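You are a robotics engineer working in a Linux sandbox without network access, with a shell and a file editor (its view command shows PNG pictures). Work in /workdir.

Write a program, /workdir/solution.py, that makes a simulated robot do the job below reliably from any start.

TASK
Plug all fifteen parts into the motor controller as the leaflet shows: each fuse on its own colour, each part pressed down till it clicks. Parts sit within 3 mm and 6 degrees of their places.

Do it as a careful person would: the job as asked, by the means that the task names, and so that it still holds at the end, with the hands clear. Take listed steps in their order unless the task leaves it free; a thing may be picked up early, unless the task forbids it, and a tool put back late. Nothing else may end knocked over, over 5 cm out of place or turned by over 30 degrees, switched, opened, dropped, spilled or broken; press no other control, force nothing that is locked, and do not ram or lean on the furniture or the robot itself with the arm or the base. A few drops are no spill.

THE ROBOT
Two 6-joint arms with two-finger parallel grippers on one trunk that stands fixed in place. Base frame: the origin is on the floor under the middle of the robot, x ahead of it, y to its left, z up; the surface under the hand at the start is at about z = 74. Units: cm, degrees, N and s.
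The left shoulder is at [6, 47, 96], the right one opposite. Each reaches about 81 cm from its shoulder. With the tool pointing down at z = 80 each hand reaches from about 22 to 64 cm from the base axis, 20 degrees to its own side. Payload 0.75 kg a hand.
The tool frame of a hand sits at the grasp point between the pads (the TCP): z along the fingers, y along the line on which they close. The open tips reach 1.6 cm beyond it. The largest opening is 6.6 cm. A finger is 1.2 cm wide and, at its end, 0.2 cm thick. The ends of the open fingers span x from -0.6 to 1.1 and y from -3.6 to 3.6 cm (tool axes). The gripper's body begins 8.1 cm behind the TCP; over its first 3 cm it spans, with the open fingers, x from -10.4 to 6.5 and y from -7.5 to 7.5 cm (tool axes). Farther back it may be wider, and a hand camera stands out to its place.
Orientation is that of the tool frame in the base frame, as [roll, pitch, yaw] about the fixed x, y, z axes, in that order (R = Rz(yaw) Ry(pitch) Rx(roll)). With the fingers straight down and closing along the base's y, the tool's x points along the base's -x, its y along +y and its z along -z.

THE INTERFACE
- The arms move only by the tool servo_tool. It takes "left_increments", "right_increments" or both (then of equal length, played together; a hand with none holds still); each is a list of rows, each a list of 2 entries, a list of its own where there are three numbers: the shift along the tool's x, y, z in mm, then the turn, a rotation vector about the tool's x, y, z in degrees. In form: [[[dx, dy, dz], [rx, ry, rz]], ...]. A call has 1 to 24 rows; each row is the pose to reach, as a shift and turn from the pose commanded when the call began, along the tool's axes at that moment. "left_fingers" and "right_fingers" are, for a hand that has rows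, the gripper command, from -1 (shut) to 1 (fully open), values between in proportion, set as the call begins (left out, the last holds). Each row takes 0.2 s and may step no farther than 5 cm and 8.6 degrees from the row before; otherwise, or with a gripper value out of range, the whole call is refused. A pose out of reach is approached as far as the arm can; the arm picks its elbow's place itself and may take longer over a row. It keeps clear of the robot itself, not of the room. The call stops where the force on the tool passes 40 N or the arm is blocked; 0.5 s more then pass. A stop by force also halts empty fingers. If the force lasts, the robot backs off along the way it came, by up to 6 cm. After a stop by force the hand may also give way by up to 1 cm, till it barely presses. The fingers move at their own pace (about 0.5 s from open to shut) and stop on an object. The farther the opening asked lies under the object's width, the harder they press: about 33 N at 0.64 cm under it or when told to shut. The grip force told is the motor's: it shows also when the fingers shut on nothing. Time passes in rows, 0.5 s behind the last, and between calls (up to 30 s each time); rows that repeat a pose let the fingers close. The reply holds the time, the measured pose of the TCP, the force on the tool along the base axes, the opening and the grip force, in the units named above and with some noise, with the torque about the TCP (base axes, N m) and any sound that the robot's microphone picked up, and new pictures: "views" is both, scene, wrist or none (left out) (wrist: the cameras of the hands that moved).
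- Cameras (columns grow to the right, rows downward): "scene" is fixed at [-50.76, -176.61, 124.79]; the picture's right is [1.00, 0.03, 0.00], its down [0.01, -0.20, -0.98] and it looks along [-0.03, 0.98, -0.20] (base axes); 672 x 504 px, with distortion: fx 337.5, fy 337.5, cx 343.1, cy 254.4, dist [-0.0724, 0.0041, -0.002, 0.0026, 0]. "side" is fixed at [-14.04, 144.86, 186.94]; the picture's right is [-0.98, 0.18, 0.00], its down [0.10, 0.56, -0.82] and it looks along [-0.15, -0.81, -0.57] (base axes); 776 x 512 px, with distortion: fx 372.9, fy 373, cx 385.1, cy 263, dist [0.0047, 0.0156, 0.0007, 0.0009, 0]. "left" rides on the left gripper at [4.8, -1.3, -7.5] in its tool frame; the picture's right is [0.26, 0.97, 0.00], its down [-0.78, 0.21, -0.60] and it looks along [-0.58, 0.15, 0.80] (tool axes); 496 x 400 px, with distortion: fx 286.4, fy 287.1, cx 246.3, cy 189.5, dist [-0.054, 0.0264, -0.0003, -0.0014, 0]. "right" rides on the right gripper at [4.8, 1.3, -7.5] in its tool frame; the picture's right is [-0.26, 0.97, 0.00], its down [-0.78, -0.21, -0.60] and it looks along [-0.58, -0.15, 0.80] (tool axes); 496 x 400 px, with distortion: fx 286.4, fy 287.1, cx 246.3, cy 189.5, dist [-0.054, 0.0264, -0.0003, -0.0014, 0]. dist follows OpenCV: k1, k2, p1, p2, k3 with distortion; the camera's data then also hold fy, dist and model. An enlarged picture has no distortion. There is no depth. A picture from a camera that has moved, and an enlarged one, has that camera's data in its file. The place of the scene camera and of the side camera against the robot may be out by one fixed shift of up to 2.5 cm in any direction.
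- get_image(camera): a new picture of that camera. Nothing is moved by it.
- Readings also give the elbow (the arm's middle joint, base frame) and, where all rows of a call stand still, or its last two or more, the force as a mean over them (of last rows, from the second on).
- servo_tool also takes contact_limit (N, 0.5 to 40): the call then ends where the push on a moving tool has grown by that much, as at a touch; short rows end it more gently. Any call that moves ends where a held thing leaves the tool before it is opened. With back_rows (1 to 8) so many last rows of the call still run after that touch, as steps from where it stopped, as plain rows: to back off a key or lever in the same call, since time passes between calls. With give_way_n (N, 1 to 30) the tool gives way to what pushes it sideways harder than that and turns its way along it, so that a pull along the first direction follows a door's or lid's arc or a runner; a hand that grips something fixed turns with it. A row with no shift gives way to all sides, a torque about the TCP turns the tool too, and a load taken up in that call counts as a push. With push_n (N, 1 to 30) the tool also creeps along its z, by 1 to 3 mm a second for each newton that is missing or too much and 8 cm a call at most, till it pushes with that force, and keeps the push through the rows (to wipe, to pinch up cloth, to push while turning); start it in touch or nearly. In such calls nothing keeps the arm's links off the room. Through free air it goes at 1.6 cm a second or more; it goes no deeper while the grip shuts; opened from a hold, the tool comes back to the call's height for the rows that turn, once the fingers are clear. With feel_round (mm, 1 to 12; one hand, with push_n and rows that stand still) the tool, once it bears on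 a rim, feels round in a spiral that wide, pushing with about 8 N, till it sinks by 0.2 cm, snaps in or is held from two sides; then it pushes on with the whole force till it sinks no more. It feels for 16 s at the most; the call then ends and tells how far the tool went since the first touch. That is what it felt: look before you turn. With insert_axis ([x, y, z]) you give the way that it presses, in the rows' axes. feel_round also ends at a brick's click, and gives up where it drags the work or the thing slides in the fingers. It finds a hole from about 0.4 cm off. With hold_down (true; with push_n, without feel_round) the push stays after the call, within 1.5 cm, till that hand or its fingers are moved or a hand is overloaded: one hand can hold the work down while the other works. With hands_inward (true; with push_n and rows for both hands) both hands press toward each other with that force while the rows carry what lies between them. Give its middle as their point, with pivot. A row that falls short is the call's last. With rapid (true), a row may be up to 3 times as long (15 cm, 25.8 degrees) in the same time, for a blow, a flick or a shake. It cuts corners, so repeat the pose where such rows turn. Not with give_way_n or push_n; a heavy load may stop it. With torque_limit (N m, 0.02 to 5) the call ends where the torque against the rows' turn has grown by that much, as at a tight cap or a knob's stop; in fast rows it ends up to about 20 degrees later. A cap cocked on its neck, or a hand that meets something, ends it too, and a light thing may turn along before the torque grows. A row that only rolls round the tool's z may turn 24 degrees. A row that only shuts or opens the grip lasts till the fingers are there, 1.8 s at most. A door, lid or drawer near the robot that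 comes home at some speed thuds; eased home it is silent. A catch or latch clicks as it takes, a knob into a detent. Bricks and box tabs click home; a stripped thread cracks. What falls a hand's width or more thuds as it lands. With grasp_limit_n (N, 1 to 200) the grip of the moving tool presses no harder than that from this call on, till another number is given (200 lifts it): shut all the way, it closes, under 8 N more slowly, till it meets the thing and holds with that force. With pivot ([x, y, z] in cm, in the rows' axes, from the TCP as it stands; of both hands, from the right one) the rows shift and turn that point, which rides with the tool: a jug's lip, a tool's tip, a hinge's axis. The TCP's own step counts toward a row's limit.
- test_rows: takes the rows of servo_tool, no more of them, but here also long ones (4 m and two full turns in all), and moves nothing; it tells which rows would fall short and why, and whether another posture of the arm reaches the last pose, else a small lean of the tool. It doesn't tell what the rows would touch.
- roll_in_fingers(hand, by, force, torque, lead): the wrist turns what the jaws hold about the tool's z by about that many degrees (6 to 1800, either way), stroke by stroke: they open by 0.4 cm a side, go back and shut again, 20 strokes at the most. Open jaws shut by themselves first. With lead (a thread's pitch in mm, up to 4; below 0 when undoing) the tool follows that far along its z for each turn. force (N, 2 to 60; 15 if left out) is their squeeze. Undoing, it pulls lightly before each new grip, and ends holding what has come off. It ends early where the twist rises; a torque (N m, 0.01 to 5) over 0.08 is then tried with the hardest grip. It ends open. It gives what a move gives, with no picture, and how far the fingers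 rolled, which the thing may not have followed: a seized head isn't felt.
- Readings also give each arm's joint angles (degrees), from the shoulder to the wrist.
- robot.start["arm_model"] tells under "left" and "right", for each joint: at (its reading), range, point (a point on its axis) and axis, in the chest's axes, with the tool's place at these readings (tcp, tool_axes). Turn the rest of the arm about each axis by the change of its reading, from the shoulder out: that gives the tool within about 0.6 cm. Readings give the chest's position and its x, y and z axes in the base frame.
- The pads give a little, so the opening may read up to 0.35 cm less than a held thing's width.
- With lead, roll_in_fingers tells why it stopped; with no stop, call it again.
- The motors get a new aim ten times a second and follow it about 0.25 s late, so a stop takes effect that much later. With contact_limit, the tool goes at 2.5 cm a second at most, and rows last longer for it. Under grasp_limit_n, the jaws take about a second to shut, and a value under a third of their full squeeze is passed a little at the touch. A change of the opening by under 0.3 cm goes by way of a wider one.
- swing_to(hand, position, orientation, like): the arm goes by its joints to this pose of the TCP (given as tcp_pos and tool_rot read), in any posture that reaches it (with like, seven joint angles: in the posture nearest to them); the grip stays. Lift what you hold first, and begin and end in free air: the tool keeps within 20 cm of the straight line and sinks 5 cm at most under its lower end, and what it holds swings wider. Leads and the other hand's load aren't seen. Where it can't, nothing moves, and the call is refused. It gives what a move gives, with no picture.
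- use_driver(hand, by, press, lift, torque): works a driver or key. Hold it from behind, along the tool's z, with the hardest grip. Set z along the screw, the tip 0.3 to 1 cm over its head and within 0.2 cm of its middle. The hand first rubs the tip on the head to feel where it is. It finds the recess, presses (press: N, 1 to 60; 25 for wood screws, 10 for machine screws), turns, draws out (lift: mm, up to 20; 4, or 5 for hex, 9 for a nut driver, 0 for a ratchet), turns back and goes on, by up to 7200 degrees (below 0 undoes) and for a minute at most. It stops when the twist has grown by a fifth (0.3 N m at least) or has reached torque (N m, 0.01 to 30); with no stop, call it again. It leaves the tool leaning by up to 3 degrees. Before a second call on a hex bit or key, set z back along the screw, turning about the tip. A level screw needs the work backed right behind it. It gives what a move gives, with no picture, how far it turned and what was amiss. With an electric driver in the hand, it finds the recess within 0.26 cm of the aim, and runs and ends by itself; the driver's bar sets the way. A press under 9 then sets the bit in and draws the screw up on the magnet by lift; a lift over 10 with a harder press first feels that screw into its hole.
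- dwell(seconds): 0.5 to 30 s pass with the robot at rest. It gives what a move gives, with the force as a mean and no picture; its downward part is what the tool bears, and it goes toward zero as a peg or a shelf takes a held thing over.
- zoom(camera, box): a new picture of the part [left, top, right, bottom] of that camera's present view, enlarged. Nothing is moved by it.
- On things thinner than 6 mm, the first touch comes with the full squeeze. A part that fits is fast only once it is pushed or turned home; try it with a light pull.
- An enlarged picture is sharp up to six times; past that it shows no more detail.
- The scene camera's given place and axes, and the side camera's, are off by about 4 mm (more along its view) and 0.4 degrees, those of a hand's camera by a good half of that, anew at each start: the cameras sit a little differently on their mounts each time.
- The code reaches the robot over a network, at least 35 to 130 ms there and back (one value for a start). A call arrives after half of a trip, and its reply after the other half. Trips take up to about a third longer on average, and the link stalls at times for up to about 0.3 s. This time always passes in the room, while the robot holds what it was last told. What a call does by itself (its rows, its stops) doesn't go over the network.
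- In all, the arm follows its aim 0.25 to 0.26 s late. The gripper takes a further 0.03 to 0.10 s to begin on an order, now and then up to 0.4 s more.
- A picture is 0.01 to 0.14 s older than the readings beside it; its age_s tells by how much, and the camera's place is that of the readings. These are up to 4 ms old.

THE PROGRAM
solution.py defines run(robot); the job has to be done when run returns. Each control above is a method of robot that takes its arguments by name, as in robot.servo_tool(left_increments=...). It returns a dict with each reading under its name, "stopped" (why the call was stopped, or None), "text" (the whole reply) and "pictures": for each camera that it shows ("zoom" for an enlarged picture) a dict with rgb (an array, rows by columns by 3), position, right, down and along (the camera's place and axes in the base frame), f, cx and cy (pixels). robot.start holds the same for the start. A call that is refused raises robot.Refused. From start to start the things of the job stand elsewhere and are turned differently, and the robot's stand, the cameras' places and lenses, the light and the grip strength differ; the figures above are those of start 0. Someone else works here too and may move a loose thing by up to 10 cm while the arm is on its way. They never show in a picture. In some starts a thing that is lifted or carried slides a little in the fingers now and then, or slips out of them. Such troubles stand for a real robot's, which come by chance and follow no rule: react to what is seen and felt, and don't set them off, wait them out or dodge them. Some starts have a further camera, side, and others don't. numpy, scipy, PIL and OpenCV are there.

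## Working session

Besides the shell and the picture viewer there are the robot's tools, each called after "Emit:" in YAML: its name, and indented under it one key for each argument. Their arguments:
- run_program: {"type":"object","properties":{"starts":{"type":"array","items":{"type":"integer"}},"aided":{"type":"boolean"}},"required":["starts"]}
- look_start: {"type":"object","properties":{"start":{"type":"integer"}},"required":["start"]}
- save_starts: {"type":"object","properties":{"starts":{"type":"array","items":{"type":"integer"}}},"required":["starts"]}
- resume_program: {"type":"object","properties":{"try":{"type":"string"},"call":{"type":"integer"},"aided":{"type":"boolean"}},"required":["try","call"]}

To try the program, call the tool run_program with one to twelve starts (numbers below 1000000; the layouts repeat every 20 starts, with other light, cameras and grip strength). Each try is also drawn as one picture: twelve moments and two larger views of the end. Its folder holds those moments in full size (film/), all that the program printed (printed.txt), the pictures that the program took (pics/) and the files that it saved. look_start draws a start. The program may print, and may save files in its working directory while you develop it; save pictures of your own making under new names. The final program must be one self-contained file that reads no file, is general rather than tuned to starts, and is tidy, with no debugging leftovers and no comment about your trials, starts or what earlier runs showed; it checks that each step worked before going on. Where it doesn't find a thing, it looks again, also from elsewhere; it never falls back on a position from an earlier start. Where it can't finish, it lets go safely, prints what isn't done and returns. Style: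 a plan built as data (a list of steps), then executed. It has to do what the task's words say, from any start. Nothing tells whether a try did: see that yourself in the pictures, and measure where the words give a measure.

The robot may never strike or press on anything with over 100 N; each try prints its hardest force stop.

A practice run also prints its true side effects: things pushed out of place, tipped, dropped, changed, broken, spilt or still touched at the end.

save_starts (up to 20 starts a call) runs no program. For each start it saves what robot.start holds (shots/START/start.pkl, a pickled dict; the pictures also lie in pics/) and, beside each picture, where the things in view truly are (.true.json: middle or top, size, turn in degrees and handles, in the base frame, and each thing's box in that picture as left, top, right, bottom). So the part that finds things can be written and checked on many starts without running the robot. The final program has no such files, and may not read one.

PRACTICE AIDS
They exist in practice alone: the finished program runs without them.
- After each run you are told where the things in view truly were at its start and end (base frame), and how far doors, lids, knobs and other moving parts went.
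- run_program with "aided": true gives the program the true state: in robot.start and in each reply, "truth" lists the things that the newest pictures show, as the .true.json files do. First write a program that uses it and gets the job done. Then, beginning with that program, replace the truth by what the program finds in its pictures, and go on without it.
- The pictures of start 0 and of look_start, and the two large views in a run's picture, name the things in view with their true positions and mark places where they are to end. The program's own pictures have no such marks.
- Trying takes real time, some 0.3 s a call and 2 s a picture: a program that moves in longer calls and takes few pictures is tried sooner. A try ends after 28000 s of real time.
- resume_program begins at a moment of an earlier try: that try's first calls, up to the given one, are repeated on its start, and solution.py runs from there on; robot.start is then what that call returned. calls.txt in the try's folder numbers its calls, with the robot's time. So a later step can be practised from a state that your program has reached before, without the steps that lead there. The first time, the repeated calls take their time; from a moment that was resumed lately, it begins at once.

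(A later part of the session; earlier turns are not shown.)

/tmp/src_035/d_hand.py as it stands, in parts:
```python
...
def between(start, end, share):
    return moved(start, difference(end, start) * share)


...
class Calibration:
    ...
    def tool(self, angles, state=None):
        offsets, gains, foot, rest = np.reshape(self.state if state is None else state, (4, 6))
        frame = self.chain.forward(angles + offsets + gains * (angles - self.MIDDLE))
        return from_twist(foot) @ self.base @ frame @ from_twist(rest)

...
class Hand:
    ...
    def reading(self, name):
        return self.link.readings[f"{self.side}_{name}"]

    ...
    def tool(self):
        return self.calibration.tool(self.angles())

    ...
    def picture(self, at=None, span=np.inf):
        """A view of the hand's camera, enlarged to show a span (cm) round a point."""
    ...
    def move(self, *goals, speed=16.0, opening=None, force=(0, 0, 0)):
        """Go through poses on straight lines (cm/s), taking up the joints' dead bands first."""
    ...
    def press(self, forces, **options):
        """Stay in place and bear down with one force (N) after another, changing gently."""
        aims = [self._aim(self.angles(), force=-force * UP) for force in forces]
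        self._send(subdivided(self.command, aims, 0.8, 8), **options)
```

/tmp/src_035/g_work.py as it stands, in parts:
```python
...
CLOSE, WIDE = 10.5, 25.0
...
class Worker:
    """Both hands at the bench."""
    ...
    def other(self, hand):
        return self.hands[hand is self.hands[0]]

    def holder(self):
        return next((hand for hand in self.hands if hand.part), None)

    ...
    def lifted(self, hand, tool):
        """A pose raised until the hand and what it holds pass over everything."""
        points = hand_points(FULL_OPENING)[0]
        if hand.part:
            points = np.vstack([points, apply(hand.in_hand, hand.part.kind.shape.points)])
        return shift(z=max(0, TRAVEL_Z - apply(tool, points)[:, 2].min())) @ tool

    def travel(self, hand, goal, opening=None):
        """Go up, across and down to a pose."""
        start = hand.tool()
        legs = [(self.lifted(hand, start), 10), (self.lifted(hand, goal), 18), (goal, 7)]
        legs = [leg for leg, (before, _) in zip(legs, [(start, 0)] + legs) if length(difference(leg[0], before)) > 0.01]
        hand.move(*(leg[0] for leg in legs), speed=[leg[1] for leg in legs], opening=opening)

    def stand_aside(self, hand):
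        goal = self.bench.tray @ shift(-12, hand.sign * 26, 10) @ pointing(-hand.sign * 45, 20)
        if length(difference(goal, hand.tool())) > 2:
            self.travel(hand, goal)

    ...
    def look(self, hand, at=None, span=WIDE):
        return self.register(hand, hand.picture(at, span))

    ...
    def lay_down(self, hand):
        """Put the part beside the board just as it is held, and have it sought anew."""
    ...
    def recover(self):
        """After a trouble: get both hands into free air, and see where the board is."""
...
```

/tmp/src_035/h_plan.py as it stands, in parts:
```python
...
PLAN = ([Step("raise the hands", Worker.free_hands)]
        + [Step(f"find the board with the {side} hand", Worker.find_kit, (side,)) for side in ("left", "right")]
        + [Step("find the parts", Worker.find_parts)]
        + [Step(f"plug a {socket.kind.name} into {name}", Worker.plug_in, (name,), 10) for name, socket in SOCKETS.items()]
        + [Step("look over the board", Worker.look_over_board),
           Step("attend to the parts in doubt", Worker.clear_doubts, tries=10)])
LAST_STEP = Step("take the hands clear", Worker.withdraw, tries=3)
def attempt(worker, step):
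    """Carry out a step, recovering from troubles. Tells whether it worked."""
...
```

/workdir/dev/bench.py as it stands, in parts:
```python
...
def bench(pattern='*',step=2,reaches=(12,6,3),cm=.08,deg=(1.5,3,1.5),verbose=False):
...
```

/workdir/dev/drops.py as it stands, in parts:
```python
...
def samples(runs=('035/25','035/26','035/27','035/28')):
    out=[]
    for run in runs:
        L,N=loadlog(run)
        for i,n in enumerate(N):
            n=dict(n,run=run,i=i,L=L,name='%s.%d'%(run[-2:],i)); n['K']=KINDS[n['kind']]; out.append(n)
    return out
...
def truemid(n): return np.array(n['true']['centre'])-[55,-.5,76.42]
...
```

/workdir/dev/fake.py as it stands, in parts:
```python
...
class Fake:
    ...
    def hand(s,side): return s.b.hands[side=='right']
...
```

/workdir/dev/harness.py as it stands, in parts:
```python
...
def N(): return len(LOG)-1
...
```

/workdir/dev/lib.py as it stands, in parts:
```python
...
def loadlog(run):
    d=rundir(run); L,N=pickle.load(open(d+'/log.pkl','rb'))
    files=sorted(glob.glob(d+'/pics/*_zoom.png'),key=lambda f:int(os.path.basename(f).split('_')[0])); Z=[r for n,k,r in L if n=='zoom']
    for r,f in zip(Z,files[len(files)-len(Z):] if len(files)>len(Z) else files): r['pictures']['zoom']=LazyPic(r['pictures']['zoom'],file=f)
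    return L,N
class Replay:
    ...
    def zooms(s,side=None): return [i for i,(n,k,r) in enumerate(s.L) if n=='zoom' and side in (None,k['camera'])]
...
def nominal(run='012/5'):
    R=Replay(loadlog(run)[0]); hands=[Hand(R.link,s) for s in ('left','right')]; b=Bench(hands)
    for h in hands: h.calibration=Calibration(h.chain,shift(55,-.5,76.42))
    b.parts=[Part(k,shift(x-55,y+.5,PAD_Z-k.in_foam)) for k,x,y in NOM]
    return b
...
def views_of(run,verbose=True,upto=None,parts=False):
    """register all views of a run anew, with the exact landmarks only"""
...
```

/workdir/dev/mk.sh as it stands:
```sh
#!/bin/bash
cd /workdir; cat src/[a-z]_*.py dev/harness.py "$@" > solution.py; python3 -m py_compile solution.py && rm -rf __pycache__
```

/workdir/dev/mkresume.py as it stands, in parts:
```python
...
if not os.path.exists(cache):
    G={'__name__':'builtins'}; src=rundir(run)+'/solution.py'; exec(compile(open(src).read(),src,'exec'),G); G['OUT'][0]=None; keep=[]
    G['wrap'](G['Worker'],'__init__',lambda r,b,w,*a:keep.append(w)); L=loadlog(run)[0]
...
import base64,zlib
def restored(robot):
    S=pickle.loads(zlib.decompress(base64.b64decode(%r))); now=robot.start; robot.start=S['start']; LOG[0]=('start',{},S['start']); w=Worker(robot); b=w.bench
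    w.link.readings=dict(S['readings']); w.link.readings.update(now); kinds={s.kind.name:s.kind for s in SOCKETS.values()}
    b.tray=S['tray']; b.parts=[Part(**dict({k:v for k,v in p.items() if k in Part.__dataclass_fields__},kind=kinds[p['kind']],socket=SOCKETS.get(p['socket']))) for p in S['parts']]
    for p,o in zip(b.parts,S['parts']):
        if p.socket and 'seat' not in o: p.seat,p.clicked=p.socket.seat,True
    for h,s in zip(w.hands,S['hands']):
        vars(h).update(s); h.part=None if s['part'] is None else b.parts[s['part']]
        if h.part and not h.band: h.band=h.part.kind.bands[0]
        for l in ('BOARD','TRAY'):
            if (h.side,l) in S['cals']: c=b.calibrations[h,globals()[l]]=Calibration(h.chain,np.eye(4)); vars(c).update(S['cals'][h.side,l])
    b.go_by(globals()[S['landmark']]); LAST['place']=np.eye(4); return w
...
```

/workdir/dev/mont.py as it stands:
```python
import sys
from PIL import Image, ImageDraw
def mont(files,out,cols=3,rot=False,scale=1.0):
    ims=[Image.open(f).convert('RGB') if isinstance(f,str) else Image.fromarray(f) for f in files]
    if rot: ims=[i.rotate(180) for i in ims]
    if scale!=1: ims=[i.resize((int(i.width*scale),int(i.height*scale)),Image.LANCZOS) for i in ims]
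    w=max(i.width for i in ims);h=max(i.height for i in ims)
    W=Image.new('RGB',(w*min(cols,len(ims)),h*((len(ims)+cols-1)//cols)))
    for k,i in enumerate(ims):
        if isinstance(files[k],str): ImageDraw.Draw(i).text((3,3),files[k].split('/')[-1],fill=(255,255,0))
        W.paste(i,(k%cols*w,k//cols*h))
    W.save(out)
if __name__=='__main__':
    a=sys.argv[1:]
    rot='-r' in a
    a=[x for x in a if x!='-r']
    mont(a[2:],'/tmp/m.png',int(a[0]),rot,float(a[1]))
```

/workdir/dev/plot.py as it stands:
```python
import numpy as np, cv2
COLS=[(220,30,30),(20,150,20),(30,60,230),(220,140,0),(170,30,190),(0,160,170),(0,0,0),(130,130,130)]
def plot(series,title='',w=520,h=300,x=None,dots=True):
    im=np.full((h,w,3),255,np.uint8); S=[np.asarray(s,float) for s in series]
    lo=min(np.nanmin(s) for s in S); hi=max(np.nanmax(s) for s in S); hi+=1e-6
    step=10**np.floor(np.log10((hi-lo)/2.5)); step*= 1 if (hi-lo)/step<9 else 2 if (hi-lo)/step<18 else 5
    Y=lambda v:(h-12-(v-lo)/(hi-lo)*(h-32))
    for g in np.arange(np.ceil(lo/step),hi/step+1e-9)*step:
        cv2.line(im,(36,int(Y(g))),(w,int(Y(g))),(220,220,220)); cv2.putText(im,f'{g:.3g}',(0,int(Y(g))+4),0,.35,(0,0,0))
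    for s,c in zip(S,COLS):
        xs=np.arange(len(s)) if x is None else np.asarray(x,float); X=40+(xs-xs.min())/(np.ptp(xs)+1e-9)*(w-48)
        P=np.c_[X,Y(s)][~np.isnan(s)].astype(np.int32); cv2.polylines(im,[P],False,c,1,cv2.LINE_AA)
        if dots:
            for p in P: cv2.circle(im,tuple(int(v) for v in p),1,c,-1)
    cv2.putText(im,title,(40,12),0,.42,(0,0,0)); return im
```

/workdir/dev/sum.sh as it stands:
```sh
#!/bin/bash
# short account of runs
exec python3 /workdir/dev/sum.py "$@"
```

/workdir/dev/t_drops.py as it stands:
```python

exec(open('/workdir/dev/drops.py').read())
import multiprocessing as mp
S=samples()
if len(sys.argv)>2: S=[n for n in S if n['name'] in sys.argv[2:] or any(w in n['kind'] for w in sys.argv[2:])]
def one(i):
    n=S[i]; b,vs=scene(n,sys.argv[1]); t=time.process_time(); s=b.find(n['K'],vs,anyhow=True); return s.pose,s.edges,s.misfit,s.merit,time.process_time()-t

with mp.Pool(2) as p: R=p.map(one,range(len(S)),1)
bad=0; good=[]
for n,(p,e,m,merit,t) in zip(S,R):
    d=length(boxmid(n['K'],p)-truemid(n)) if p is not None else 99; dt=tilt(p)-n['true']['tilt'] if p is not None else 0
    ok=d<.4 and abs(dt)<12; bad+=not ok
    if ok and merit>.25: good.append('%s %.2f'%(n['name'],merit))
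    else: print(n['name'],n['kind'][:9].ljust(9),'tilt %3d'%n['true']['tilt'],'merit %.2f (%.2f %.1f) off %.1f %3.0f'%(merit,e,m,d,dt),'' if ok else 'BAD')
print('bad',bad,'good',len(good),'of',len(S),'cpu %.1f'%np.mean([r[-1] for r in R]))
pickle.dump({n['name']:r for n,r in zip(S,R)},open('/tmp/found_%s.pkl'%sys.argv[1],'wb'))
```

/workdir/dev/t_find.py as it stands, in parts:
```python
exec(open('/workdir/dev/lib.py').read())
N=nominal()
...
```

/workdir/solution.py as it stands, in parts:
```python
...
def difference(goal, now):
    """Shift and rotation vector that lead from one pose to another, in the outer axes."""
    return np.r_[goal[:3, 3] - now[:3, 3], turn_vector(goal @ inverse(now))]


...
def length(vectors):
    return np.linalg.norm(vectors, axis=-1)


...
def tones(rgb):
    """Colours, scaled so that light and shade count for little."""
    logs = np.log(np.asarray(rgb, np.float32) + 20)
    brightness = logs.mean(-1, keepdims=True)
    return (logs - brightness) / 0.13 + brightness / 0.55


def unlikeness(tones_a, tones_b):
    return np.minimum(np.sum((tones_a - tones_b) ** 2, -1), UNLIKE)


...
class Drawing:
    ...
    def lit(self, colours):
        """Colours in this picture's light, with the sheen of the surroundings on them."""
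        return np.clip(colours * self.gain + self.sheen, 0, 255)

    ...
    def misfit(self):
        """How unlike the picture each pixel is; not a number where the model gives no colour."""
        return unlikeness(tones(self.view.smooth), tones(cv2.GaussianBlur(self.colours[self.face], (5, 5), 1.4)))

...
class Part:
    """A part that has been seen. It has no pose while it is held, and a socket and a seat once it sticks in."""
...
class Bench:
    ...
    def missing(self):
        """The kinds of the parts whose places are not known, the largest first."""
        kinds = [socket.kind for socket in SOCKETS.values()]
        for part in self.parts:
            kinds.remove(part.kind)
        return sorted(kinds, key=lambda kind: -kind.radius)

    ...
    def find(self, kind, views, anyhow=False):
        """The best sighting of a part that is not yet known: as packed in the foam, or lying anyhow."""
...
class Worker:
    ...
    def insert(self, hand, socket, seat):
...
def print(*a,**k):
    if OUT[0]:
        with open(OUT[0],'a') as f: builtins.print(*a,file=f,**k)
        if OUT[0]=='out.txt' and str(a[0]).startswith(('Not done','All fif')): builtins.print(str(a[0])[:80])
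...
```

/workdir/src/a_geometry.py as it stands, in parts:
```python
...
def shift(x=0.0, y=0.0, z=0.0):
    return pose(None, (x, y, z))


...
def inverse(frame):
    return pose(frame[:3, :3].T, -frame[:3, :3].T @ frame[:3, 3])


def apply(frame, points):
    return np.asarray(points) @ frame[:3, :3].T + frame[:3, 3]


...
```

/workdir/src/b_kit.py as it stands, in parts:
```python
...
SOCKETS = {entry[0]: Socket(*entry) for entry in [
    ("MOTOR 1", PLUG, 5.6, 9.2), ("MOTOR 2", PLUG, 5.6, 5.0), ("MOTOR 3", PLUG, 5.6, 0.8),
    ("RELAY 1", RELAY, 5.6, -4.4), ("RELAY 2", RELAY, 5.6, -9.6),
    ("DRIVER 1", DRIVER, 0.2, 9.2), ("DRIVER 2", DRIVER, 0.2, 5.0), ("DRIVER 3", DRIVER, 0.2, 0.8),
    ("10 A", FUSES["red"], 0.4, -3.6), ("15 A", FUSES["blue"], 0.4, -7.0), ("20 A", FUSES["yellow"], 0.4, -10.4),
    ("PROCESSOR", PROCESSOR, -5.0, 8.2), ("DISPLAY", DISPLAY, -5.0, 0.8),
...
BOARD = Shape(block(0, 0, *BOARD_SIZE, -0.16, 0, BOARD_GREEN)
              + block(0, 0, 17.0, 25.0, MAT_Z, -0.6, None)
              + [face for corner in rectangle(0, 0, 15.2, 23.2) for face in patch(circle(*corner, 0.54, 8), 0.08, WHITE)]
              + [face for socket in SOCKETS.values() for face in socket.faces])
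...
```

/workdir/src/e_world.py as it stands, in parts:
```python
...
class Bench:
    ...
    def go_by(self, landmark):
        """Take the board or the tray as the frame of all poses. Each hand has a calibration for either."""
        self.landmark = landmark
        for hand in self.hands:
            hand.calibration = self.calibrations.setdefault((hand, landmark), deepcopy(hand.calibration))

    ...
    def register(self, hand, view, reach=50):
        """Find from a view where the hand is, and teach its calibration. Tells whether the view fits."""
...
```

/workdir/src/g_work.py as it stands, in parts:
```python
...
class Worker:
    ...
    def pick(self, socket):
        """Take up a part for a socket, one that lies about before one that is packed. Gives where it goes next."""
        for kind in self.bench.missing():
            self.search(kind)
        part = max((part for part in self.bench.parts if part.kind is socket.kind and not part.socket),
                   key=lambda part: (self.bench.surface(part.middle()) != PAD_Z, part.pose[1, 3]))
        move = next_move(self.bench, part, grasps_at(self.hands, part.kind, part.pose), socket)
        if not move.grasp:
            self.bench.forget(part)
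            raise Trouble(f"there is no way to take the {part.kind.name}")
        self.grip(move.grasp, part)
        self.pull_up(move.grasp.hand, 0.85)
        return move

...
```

```bash
cd /workdir; cat dev/t_find.py; python3 - <<'E'
import sys; sys.path.insert(0,'/workdir/dev'); from ed import Ed
with Ed('b') as e:
    e.rep('(135, 64, 15), (212, 128, 48)','(145, 71, 19), (224, 128, 37)')
    e.rep('(88, 26, 20), (115, 30, 22)','(88, 26, 20), (135, 34, 26)')
    e.rep('(155, 50, 40)','(172, 44, 33)'); e.rep('(196, 157, 30)','(201, 161, 23)'); e.rep('(50, 88, 130)','(52, 94, 143)')
    e.rep("PRINT = ","GREY = 78, 84, 84\nPRINT = ")
with Ed('e') as e:
    e.rep('''        strange = np.nan_to_num(np.where(drawing.face < 0, 5, drawing.misfit()))
''','''        seen, misfit = tones(view.smooth), drawing.misfit()
        strange = np.where(np.isnan(misfit), np.minimum(unlikeness(seen, tones(drawing.lit(GREY))), 5), misfit)
''')
    e.rep('unlikeness(tones(view.smooth), tones(drawing.lit(colour)))) * in_sight\n                      for','unlikeness(seen, tones(drawing.lit(colour)))) * in_sight\n                      for')
E
cat > dev/t_start.py <<'E'
# find_parts on the logged first views of earlier runs
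exec(open('/workdir/dev/lib.py').read())
import multiprocessing as mp
def one(run):
    L,_=loadlog(run); R=Replay(L); Z=R.zooms()
    vs,b=views_of(run,False,upto=Z[11]); out={}
    NM=nominal().parts
    for views in (vs[-4:-2],vs[-2:]):
        views=[v for _,_,v,_ in views]
        for kind in b.missing():
            s=b.find(kind,views)
            d=min(length(difference(s.pose,p.pose)[:3]) for p in NM if p.kind is kind) if s.pose is not None else 99
            if s.merit>.25: b.parts.append(Part(kind,s.pose))
            out.setdefault((kind.name,d<1.2),[]).append(s.merit)
    return out
runs=sys.argv[1:] or ['/'.join(os.path.basename(d).split('_start')) for d in sorted(glob.glob('/workdir/runs/*')) if 22<=int(os.path.basename(d)[:3])<=35 and os.path.exists(d+'/log.pkl') and 'restored' not in open(d+'/solution.py').read()]
runs=list({r.split('/')[1]:r for r in runs}.values())
with mp.Pool(2) as p: R=p.map(one,runs,1)
for k in sorted({k for r in R for k,_ in r}):
    t=sorted((m,run) for run,r in zip(runs,R) for m in r.get((k,True),[])); f=sorted((m,run) for run,r in zip(runs,R) for m in r.get((k,False),[]))
    print(k.ljust(14),len(t),'true median %.2f low'%np.median([m for m,_ in t]),['%.2f %s'%x for x in t[:3]],'false',['%.2f %s'%x for x in f[-2:]])
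E
export OMP_NUM_THREADS=1; time python3 dev/t_start.py
```

```text
exec(open('/workdir/dev/lib.py').read())
N=nominal()
for r in ('014/5','014/6','014/7','013/1','013/2','013/4'):
    V,b=views_of(r,False,29); V={i:v for i,s,v,sc in V}; t=time.time(); o=[]
    for views in ([V[14],V[16]],[V[27],V[29]]):
        for kind in sorted(dict.fromkeys(s.kind for s in SOCKETS.values()),key=lambda k:-k.radius):
            while sum(p.kind is kind for p in b.parts)<sum(s.kind is kind for s in SOCKETS.values()):
                m=b.find(kind,views)
                if m.merit>.25: b.parts.append(Part(kind,m.pose)); o.append('%s %.2f %.1f'%(kind.name[:3],m.merit,min(length((m.pose-p.pose)[:2,3])*10 for p in N.parts if p.kind is kind)))
                else:
                    if m.merit>-1: o.append('NO %s %.2f'%(kind.name[:3],m.merit))
                    break
    print(r,len(b.parts),round(time.time()-t,1),'; '.join(o))
blue fuse      16 true median 0.52 low ['0.41 032/24', '0.43 026/18', '0.44 026/20'] false []
display        16 true median 0.66 low ['0.62 035/26', '0.63 032/21', '0.64 026/19'] false ['-0.55 024/15', '-0.55 026/20']
driver         48 true median 0.45 low ['0.38 026/19', '0.38 024/16', '0.38 026/18'] false ['-0.19 035/26', '-0.19 035/26']
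knob           32 true median 0.74 low ['0.63 032/21', '0.66 032/24', '0.68 024/14'] false ['-0.66 026/20', '-0.65 035/26']
processor      16 true median 0.62 low ['0.57 026/17', '0.58 032/21', '0.59 035/28'] false []
red fuse       16 true median 0.78 low ['0.69 026/17', '0.75 032/24', '0.75 032/21'] false []
relay          32 true median 0.70 low ['0.55 024/15', '0.57 032/22', '0.57 032/24'] false ['-0.81 035/25', '-0.81 035/25']
terminal plug  48 true median 0.89 low ['0.86 032/24', '0.86 024/13', '0.87 035/26'] false []
yellow fuse    16 true median 0.58 low ['0.44 032/24', '0.54 024/15', '0.55 024/13'] false []
real	0m37.017s
user	1m9.795s
sys	0m1.921s
```

```bash
cd /workdir; export OMP_NUM_THREADS=1; time python3 dev/t_drops.py close
```

```text
25.3 driver    tilt 112 merit 0.43 (0.59 2.0) off 6.1 -112 BAD
27.7 terminal  tilt  90 merit 0.18 (0.27 1.0) off 0.1  23 BAD
27.13 relay     tilt  14 merit 0.41 (0.70 3.5) off 3.2  79 BAD
28.0 terminal  tilt  90 merit 0.59 (0.74 1.7) off 0.8  -3 BAD
bad 4 good 54 of 58 cpu 5.7
real	2m47.250s
user	5m30.826s
sys	0m1.115s
```

```bash
cd /workdir; for s in 25 27; do grep -B7 -A1 "While" runs/035_start$s/out.txt | cut -c1-170; echo; done; python3 - <<'E'
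exec(open('/workdir/dev/drops.py').read())
n=[n for n in samples(['035/25']) if n['name']=='25.3'][0]
print([(k,p[:3,3]) for k,p in n['parts'] if k=='driver'], n['found'][1][0][:3,3], truemid(n))
E
```

```text
329   sight relay 0.16 5.7 312 at [-10.06  16.51  -0.16 -25.17 -23.18  96.24] by [-0.68  0.11 -0.23 -4.4  14.7   7.39]
329   sight relay 0.20 5.5 357 at [  -9.18   16.91   -0.18   73.62    5.13 -149.84] by [ 0.44  0.36 -0.25 -1.73 -7.3  13.34]
329  find relay {'anyhow': True} 0.56 [  -6.56   15.86   -0.58    1.07   -2.15 -177.2 ]
330   move l [-19.59  17.52  19.21] miss [-0.02 -0.1  -0.11  0.21 -0.11 -0.28] F [-7.7, 8.5, -1.9] op 6.6 0.0
331   reg l 0.91 263 [-0.02 -0.1  -0.15  0.09 -0.17 -0.05] 
332   reg l 0.43 136 [ 0.    0.    0.   -0.02  0.01  0.  ] REG-FAILED
332   reg l 0.42 136 [ 0.    0.    0.   -0.01  0.01  0.  ] REG-FAILED
While dropping:  the left camera does not see the kit where it was
333   press l -2 {'opening': 7.6} went [ 0.01  0.    0.06  0.14  0.02 -0.05] F [-0.5, 0.9, -1.8] op 6.6 0.1

238   sight processor 0.40 1.9 466 at [-10.88  -4.89  -1.3    7.91   2.03  30.32] by [  1.55   0.28  -1.05   1.76 -30.18 -16.06]
238   sight processor 0.58 2.3 364 at [-10.15  -4.84  -1.16   4.31 -26.69  24.6 ] by [-0.26 -0.06 -0.4  -8.66 16.1   1.94]
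238  find processor {'anyhow': True} 0.45 [-10.64  -5.03  -1.45   0.79  -1.12  26.1 ]
239   move r [-22.73  -9.31  17.15] miss [ 0.03  0.01 -0.19 -0.27  0.17  0.23] F [-6.9, -10.6, -1.2] op 6.58 0.0
240   reg r 0.69 189 [-0.05 -0.01 -0.02 -0.21 -0.35  0.27] 
241   reg r 0.40 270 [ 0.    0.    0.    0.01  0.03 -0.03] REG-FAILED
241   reg r 0.22 270 [ 0.    0.    0.    0.01  0.02 -0.02] REG-FAILED
While dropping:  the right camera does not see the kit where it was
242   press l -2 {'opening': 7.58} went [ 0.   -0.07  0.02  0.09 -0.16 -0.06] F [8.2, -4.0, -2.6] op 6.58 0.1

[('driver', array([ 1.01, 16.83, -1.19])), ('driver', array([ 1.  , 22.15, -1.19]))] [-0.14 22.58 -1.21] [-1.8  28.4   0.58]
```

```bash
cd /workdir; python3 - <<'E'
import sys; sys.path.insert(0,'/workdir/dev'); from ed import Ed
with Ed('g') as e:
    e.rep('''            if span < WIDE:
                self.look(hand)
            views.append(self.look(hand, at, span))
''','''            view = self.look(hand, at, span if span >= WIDE else np.inf)
            if span < WIDE:
                view = hand.picture(at, span)
                self.bench.register(hand, view)
            views.append(view)
''')
    e.rep('''        places = [apply(self.bench.tray, [x, y, 0]) for x in (2, -12) for y in (-24, 24, -8, 8)]
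''','''        places = [apply(self.bench.tray, [x, side * y, 0]) for x, y in SEARCH_PLACES for side in (-1, 1)]
''')
    e.rep('LIGHT_TOUCH =','SEARCH_PLACES = (2, 24), (2, 8), (-12, 24), (-12, 8), (-24, 8)\nLIGHT_TOUCH =')
E
cat > dev/e12.py <<'E'
# recovery after deliberate drops
def experiment(robot):
    rng=np.random.default_rng(int(abs(robot.start['left_wrist_force'][0])*100+robot.start['left_tcp_pos'][2]*100))
    w=Worker(robot); b=w.bench; arm=[False]; inner=Worker.bring
    def bring(w,h,place):
        if arm[0]:
            arm[0]=False; b.go_by(BOARD); w.stand_aside(w.other(h)); goal=shift(z=1.4)@place@inverse(h.in_hand); share=rng.uniform(0,1.3)
            if share<1: goal=between(w.lifted(h,h.tool()),w.lifted(h,goal),share)
            w.travel(h,goal); h.press([0]*3,opening=h.reading('opening')+1.0); h.move(shift(z=1.5)@h.tool()); h.press([0]*3,opening=0); print('While testing: DROP %.1f #%d'%(share,N()))
        inner(w,h,place)
    Worker.bring=bring
    for s in PLAN[:4]: attempt(w,s)
    steps=PLAN[4:19]; groups=[steps[0:3],steps[3:5],steps[5:8],steps[8:11],steps[11:13],steps[13:15]]
    for g in groups:
        s=g[rng.integers(len(g))]; arm[0]=True; ok=attempt(w,s); builtins.print(s.what,ok)
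        if not ok:
            lost=SOCKETS.pop(s.arguments[0])
            try:
                w.recover(); w.troubled=False; w.holder() and w.lay_down(w.holder())
            except Trouble: pass
            c=[p for p in b.parts if p.kind is lost.kind]
            if len(c)>sum(k.kind is lost.kind for k in SOCKETS.values()): b.parts.remove(max(c,key=lambda p:p.strayed))
    attempt(w,LAST_STEP)
E
dev/mk.sh dev/e12.py
```

```text
(no output)
```

Emit:
run_program:
  starts: [25,26,27,28]
  aided: true

```text
start 25: the program ran to its end; ended at 849 s after 666 calls; force stops 0; side effects: none; picture: runs/036_start25/film.png
truly, at the start (base frame, cm): processor module middle [49.0, -24.3, 76.1], turned -90.0 degrees; terminal plug middle [63.0, -17.3, 76.5], turned -90.0 degrees; terminal plug middle [63.0, -22.6, 76.5], turned -90.0 degrees; terminal plug middle [63.0, -27.9, 76.5], turned -90.0 degrees; plug-in relay middle [49.0, 25.0, 77.3], turned -90.0 degrees; plug-in relay middle [49.0, 17.5, 77.3], turned -90.0 degrees; red fuse middle [56.0, -22.6, 76.2], turned -90.0 degrees; blue fuse middle [56.0, -27.9, 76.2], turned -90.0 degrees; yellow fuse middle [56.0, -17.3, 76.2], turned -90.0 degrees; encoder knob middle [49.0, -17.3, 76.8], turned -90.0 degrees; cup carrier middle [52.5, 59.5, 76.9], turned -90.0 degrees; cup practice board middle [56.0, 61.0, 75.5], turned -90.0 degrees; carrier handle middle [66.5, 59.5, 81.1], turned -90.0 degrees; controller main board middle [55.0, -0.5, 76.7], turned -90.0 degrees; controller kit board middle [56.0, -0.5, 75.0], turned -90.0 degrees; black patch lead middle [44.8, -44.3, 74.3]
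truly, at the end (base frame, cm): processor module middle [49.0, -24.3, 76.1], turned -90.0 degrees; display module middle [49.9, 0.3, 77.5], turned -89.0 degrees; driver module middle [55.1, 4.5, 77.7], turned -90.0 degrees; driver module middle [56.0, 21.6, 76.4], turned -90.0 degrees; driver module middle [56.0, 16.3, 76.4], turned -90.0 degrees; terminal plug middle [60.5, 0.4, 77.8], turned -90.0 degrees; terminal plug middle [63.0, -22.6, 76.5], turned -90.0 degrees; terminal plug middle [63.0, -27.9, 76.5], turned -90.0 degrees; plug-in relay middle [60.5, -10.0, 78.6], turned -90.0 degrees; plug-in relay middle [49.0, 17.5, 77.3], turned -90.0 degrees; red fuse middle [56.0, -22.6, 76.2], turned -90.0 degrees; blue fuse middle [56.0, -27.9, 76.2], turned -90.0 degrees; yellow fuse middle [55.3, -10.9, 77.5], turned -90.0 degrees; encoder knob middle [67.2, 6.5, 76.0], turned -87.0 degrees; encoder knob middle [49.0, -17.3, 76.8], turned -90.0 degrees; small black lid middle [46.8, 35.4, 75.8], turned -90.0 degrees
plug a terminal plug into MOTOR 3 True
plug a relay into RELAY 2 True
plug a driver into DRIVER 2 True
plug a yellow fuse into 20 A True
plug a display into DISPLAY True
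plug a knob into SPEED False
calls 667 real 1599 cpu 122 clicks 5

start 26: the program ran to its end; ended at 2164 s after 1317 calls; force stops 0; side effects: none; picture: runs/036_start26/film.png
truly, at the start (base frame, cm): processor module middle [49.0, -24.3, 76.1], turned -90.0 degrees; display module middle [63.0, 24.5, 76.2], turned -90.0 degrees; terminal plug middle [63.0, -17.3, 76.5], turned -90.0 degrees; terminal plug middle [63.0, -22.6, 76.5], turned -90.0 degrees; terminal plug middle [63.0, -27.9, 76.5], turned -90.0 degrees; plug-in relay middle [49.0, 25.0, 77.3], turned -90.0 degrees; plug-in relay middle [49.0, 17.5, 77.3], turned -90.0 degrees; red fuse middle [56.0, -22.6, 76.2], turned -90.0 degrees; blue fuse middle [56.0, -27.9, 76.2], turned -90.0 degrees; yellow fuse middle [56.0, -17.3, 76.2], turned -90.0 degrees; encoder knob middle [49.0, -17.3, 76.8], turned -90.0 degrees; cup carrier middle [52.5, 59.5, 76.9], turned -90.0 degrees; black patch lead middle [44.8, -44.3, 74.3]; cup practice board middle [56.0, 61.0, 75.5], turned -90.0 degrees; black patch plug middle [54.9, -39.8, 74.6], turned -90.0 degrees; controller main board middle [55.0, -0.5, 76.7], turned -90.0 degrees
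truly, at the end (base frame, cm): processor module middle [49.0, -24.3, 76.1], turned -90.0 degrees; display module middle [48.7, 4.1, 77.4], turned -51.0 degrees; terminal plug middle [60.5, 8.6, 77.8], turned 90.0 degrees; terminal plug middle [63.0, -22.6, 76.5], turned -90.0 degrees; terminal plug middle [63.0, -27.9, 76.5], turned -90.0 degrees; plug-in relay middle [60.4, -10.2, 78.6], turned -90.0 degrees; plug-in relay middle [49.0, 17.5, 77.3], turned -90.0 degrees; red fuse middle [56.0, -22.6, 76.2], turned -90.0 degrees; blue fuse middle [56.0, -27.9, 76.2], turned -90.0 degrees; yellow fuse middle [56.0, -14.6, 75.7], turned 90.0 degrees; encoder knob middle [49.9, -5.6, 78.1], turned -115.0 degrees; encoder knob middle [49.0, -17.3, 76.8], turned -90.0 degrees; small black lid middle [46.8, 35.4, 75.8], turned -90.0 degrees; black patch plug middle [54.9, -39.8, 74.6], turned -90.0 degrees; small black lid middle [58.5, 35.6, 75.8], turned -90.0 degrees; black patch lead middle [44.8, -44.3, 74.3]
plug a terminal plug into MOTOR 1 True
plug a relay into RELAY 2 True
plug a driver into DRIVER 1 True
plug a yellow fuse into 20 A False
plug a display into DISPLAY False
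plug a knob into SPEED True
calls 1318 real 3472 cpu 770 clicks 4

start 27: the program ran to its end; ended at 1171 s after 831 calls; force stops 0; side effects: none; picture: runs/036_start27/film.png
truly, at the start (base frame, cm): processor module middle [49.0, -24.3, 76.1], turned -90.0 degrees; display module middle [63.0, 24.5, 76.2], turned -90.0 degrees; terminal plug middle [63.0, -17.3, 76.5], turned -90.0 degrees; terminal plug middle [63.0, -22.6, 76.5], turned -90.0 degrees; terminal plug middle [63.0, -27.9, 76.5], turned -90.0 degrees; plug-in relay middle [49.0, 25.0, 77.3], turned -90.0 degrees; plug-in relay middle [49.0, 17.5, 77.3], turned -90.0 degrees; red fuse middle [56.0, -22.6, 76.2], turned -90.0 degrees; blue fuse middle [56.0, -27.9, 76.2], turned -90.0 degrees; yellow fuse middle [56.0, -17.3, 76.2], turned -90.0 degrees; encoder knob middle [49.0, -17.3, 76.8], turned -90.0 degrees; cup carrier middle [52.5, 59.5, 76.9], turned -90.0 degrees; cup practice board middle [56.0, 61.0, 75.5], turned -90.0 degrees; small black lid middle [47.5, 44.7, 75.8], turned -90.0 degrees; carrier handle middle [66.5, 59.5, 81.1], turned -90.0 degrees; small black lid middle [59.0, 45.0, 75.8], turned -90.0 degrees
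truly, at the end (base frame, cm): display module middle [63.0, 24.5, 76.2], turned -90.0 degrees; terminal plug middle [59.4, -14.2, 76.5], turned -90.0 degrees; terminal plug middle [63.0, -27.9, 76.5], turned -90.0 degrees; plug-in relay middle [60.4, -5.1, 78.6], turned -90.0 degrees; plug-in relay middle [49.0, 17.5, 77.3], turned -90.0 degrees; red fuse middle [56.0, -22.6, 76.2], turned -90.0 degrees; blue fuse middle [56.0, -27.9, 76.2], turned -90.0 degrees; yellow fuse middle [55.1, -11.1, 77.5], turned -90.0 degrees; encoder knob middle [49.7, -10.4, 78.1], turned -24.0 degrees; encoder knob middle [49.0, -17.3, 76.8], turned -90.0 degrees; small black lid middle [46.8, 35.4, 75.8], turned -90.0 degrees; small black lid middle [58.5, 35.6, 75.8], turned -90.0 degrees; black patch plug middle [54.9, -39.8, 74.6], turned -90.0 degrees; black patch lead middle [44.8, -44.3, 74.3]; small black lid middle [47.5, 44.7, 75.8], turned -90.0 degrees; small black lid middle [59.0, 45.0, 75.8], turned -90.0 degrees
plug a terminal plug into MOTOR 1 False
plug a relay into RELAY 1 True
plug a driver into DRIVER 1 True
plug a yellow fuse into 20 A True
plug a processor into PROCESSOR True
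plug a knob into TORQUE True
calls 832 real 2220 cpu 254 clicks 5

start 28: the program ran to its end; ended at 2471 s after 1472 calls; force stops 0; side effects: none; picture: runs/036_start28/film.png
truly, at the start (base frame, cm): processor module middle [49.0, -24.3, 76.1], turned -90.0 degrees; display module middle [63.0, 24.5, 76.2], turned -90.0 degrees; terminal plug middle [63.0, -17.3, 76.5], turned -90.0 degrees; terminal plug middle [63.0, -22.6, 76.5], turned -90.0 degrees; terminal plug middle [63.0, -27.9, 76.5], turned -90.0 degrees; plug-in relay middle [49.0, 25.0, 77.3], turned -90.0 degrees; plug-in relay middle [49.0, 17.5, 77.3], turned -90.0 degrees; red fuse middle [56.0, -22.6, 76.2], turned -90.0 degrees; blue fuse middle [56.0, -27.9, 76.2], turned -90.0 degrees; yellow fuse middle [56.0, -17.3, 76.2], turned -90.0 degrees; encoder knob middle [63.0, 17.0, 76.8], turned -90.0 degrees; encoder knob middle [49.0, -17.3, 76.8], turned -90.0 degrees; cup carrier middle [52.5, 59.5, 76.9], turned -90.0 degrees; cup practice board middle [56.0, 61.0, 75.5], turned -90.0 degrees; carrier handle middle [66.5, 59.5, 81.1], turned -90.0 degrees; controller main board middle [55.0, -0.5, 76.7], turned -90.0 degrees
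truly, at the end (base frame, cm): processor module middle [49.9, 7.7, 77.5], turned -90.0 degrees; display module middle [63.0, 24.5, 76.2], turned -90.0 degrees; terminal plug middle [37.5, 5.4, 75.0], turned 145.0 degrees; terminal plug middle [63.0, -22.6, 76.5], turned -90.0 degrees; terminal plug middle [63.0, -27.9, 76.5], turned -90.0 degrees; plug-in relay middle [60.4, -5.0, 78.6], turned -90.0 degrees; plug-in relay middle [49.0, 17.5, 77.3], turned -90.0 degrees; red fuse middle [56.0, -22.6, 76.2], turned -90.0 degrees; blue fuse middle [56.0, -27.9, 76.2], turned -90.0 degrees; yellow fuse middle [55.6, -14.4, 75.7], turned -90.0 degrees; encoder knob middle [49.8, -10.3, 78.1], turned -136.0 degrees; encoder knob middle [49.0, -17.3, 76.8], turned -90.0 degrees; small black lid middle [46.8, 35.4, 75.8], turned -90.0 degrees; small black lid middle [58.5, 35.6, 75.8], turned -90.0 degrees; black patch plug middle [54.9, -39.8, 74.6], turned -90.0 degrees; black patch lead middle [44.8, -44.3, 74.3]
plug a terminal plug into MOTOR 3 False
plug a relay into RELAY 1 True
plug a driver into DRIVER 1 False
plug a yellow fuse into 20 A False
plug a processor into PROCESSOR True
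plug a knob into TORQUE True
calls 1473 real 4014 cpu 977 clicks 3
```

```bash
cd /workdir; dev/sum.sh 036 | sed 's/the //g; s/ has left fingers/ left/g; s/there is no way to take/NOWAY/g' | cut -c1-900
```

```text
--- 036_start25
MOTOR3@44: #31 r0/30>mat !DROP 0.7 #46 !terminal plug left #69 l180/-40>mat #97 l-30/45>seat in 24N z0.8 0.8deg
RELAY2@182: #139 l180/25>mat !DROP 0.9 #157 !relay left #181 r0/40>seat in 26N z0.6 0.8deg
DRIVER2@292: #224 l0/30>seat !DROP 1.3 #238 !driver left #260 l0/30>seat in 24N z1.0 2.3deg
20A@403: #297 r0/25>seat !DROP 0.6 #311 !yellow fuse left #334 r270/45>seat in 20N z0.4 1.0deg
DISPLAY@494: #370 l0/35>seat !DROP 0.1 #383 !display left #437 l0/30>seat in 24N z0.6 0.8deg
SPEED@632: #473 l300/35>seat !DROP 0.5 #487 !knob left !NOWAY knob!!!!!!!!
--- 036_start26
MOTOR1@46: #31 r0/30>mat !DROP 0.4 #45 !terminal plug left #86 r0/25>mat #110 l180/40>seat in 24N z0.7 0.7deg
RELAY2@201: #150 l180/25>mat !DROP 0.8 #167 !relay left #189 r0/40>seat in 26N z0.3 0.9deg
DRIVER1@310: #233 l0/25>seat !DROP 1.0 #247 !driver left #269 l0/50>seat in 24N z0.7 3.3deg
20A@437: #306 r0/25>seat !DROP 0.2 #320 !yellow fuse left !a yellow fuse is nowhere to be seen! !NOWAY yellow fuse !a yellow fuse is nowhere to be seen!!! !NOWAY yellow fuse!
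DISPLAY@1598: #1056 l0/35>seat !DROP 0.8 #1069 !display left !NOWAY display!!!!!!!!
SPEED@2077: #1244 l300/40>seat !DROP 0.9 #1256 !knob left #1279 r30/25>seat in 20N z-0.4 0.6deg
--- 036_start27
MOTOR1@43: #31 r0/30>mat !DROP 0.1 #45 !terminal plug left !NOWAY terminal plug!!!!!!!!
RELAY1@297: #241 l0/25>mat !DROP 0.3 #254 !relay left #310 l180/-45>mat !relay sits wrongly in fingers #344 l0/0held>mat <360 reg l 0.22 385 [-0.04 -0. -0.02 -0. 0.01 -0. ] REG-FAILED> <360 reg l 0.22 356 [-0.02 -0. -0.01 -0. 0.01 -0. ] REG-FAILED> !left camera does not see kit where it was #369 r0/50>seat in 24N z0.7 1.3deg
DRIVER1@523: #407 l0/25>seat !DROP 0.3 #420 !driver left #454 l180/-85>mat !fingers did not take driver #479 l180/-85>mat z2.7 11.8deg[-6.0, -10.2, -0.3] #504 l180/-45>seat in 26N z0.9 0.8deg
20A@799: #549 r0/25>seat !DROP 1.3 #562 !yellow fuse left #585 r0/25>seat in 24N z0.4 6.2deg[-4.5, 2.4, -3.5] z0.3 1.4deg
PROCESSOR@916: #645 r0/25>mat !DROP 1.2 #660 !processor left #684 l0/25>seat in 26N z0.8 1.5deg
TORQUE@1041: #730 l300/45>seat !DROP 1.0 #743 !knob left #766 r15/90>mat #791 r180/-45>seat in 20N z-0.3 1.4deg
--- 036_start28
MOTOR3@44: #31 r0/30>mat !DROP 0.9 #46 !terminal plug left !NOWAY terminal plug!!!!!!!!
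RELAY1@261: #224 l180/25>mat !DROP 0.5 #240 !relay left #264 l180/-45>mat #290 r180/45>seat in 26N z0.5 0.7deg
DRIVER1@401: #335 l0/25>seat !DROP 0.2 #349 !driver left !a driver is nowhere to be seen!!!!!!!!
20A@1814: #997 r0/25>seat !DROP 0.7 #1011 !yellow fuse left !NOWAY yellow fuse!!!!!!!!
PROCESSOR@2146: #1223 r0/20>mat !DROP 0.0 #1236 !processor left #1291 r0/25>mat #1315 l0/25>seat in NOHOME31N z3.8 11.1deg[10.6, -3.1, 1.2] 26N z0.9 2.6deg
TORQUE@2386: #1400 l300/45>seat !DROP 0.7 #1413 !knob left #1436 r30/25>seat in 20N z-0.2 1.3deg
```

```bash
cd /workdir; dev/mk.sh; cp -r src /tmp/src_037
```

```text
(no output)
```

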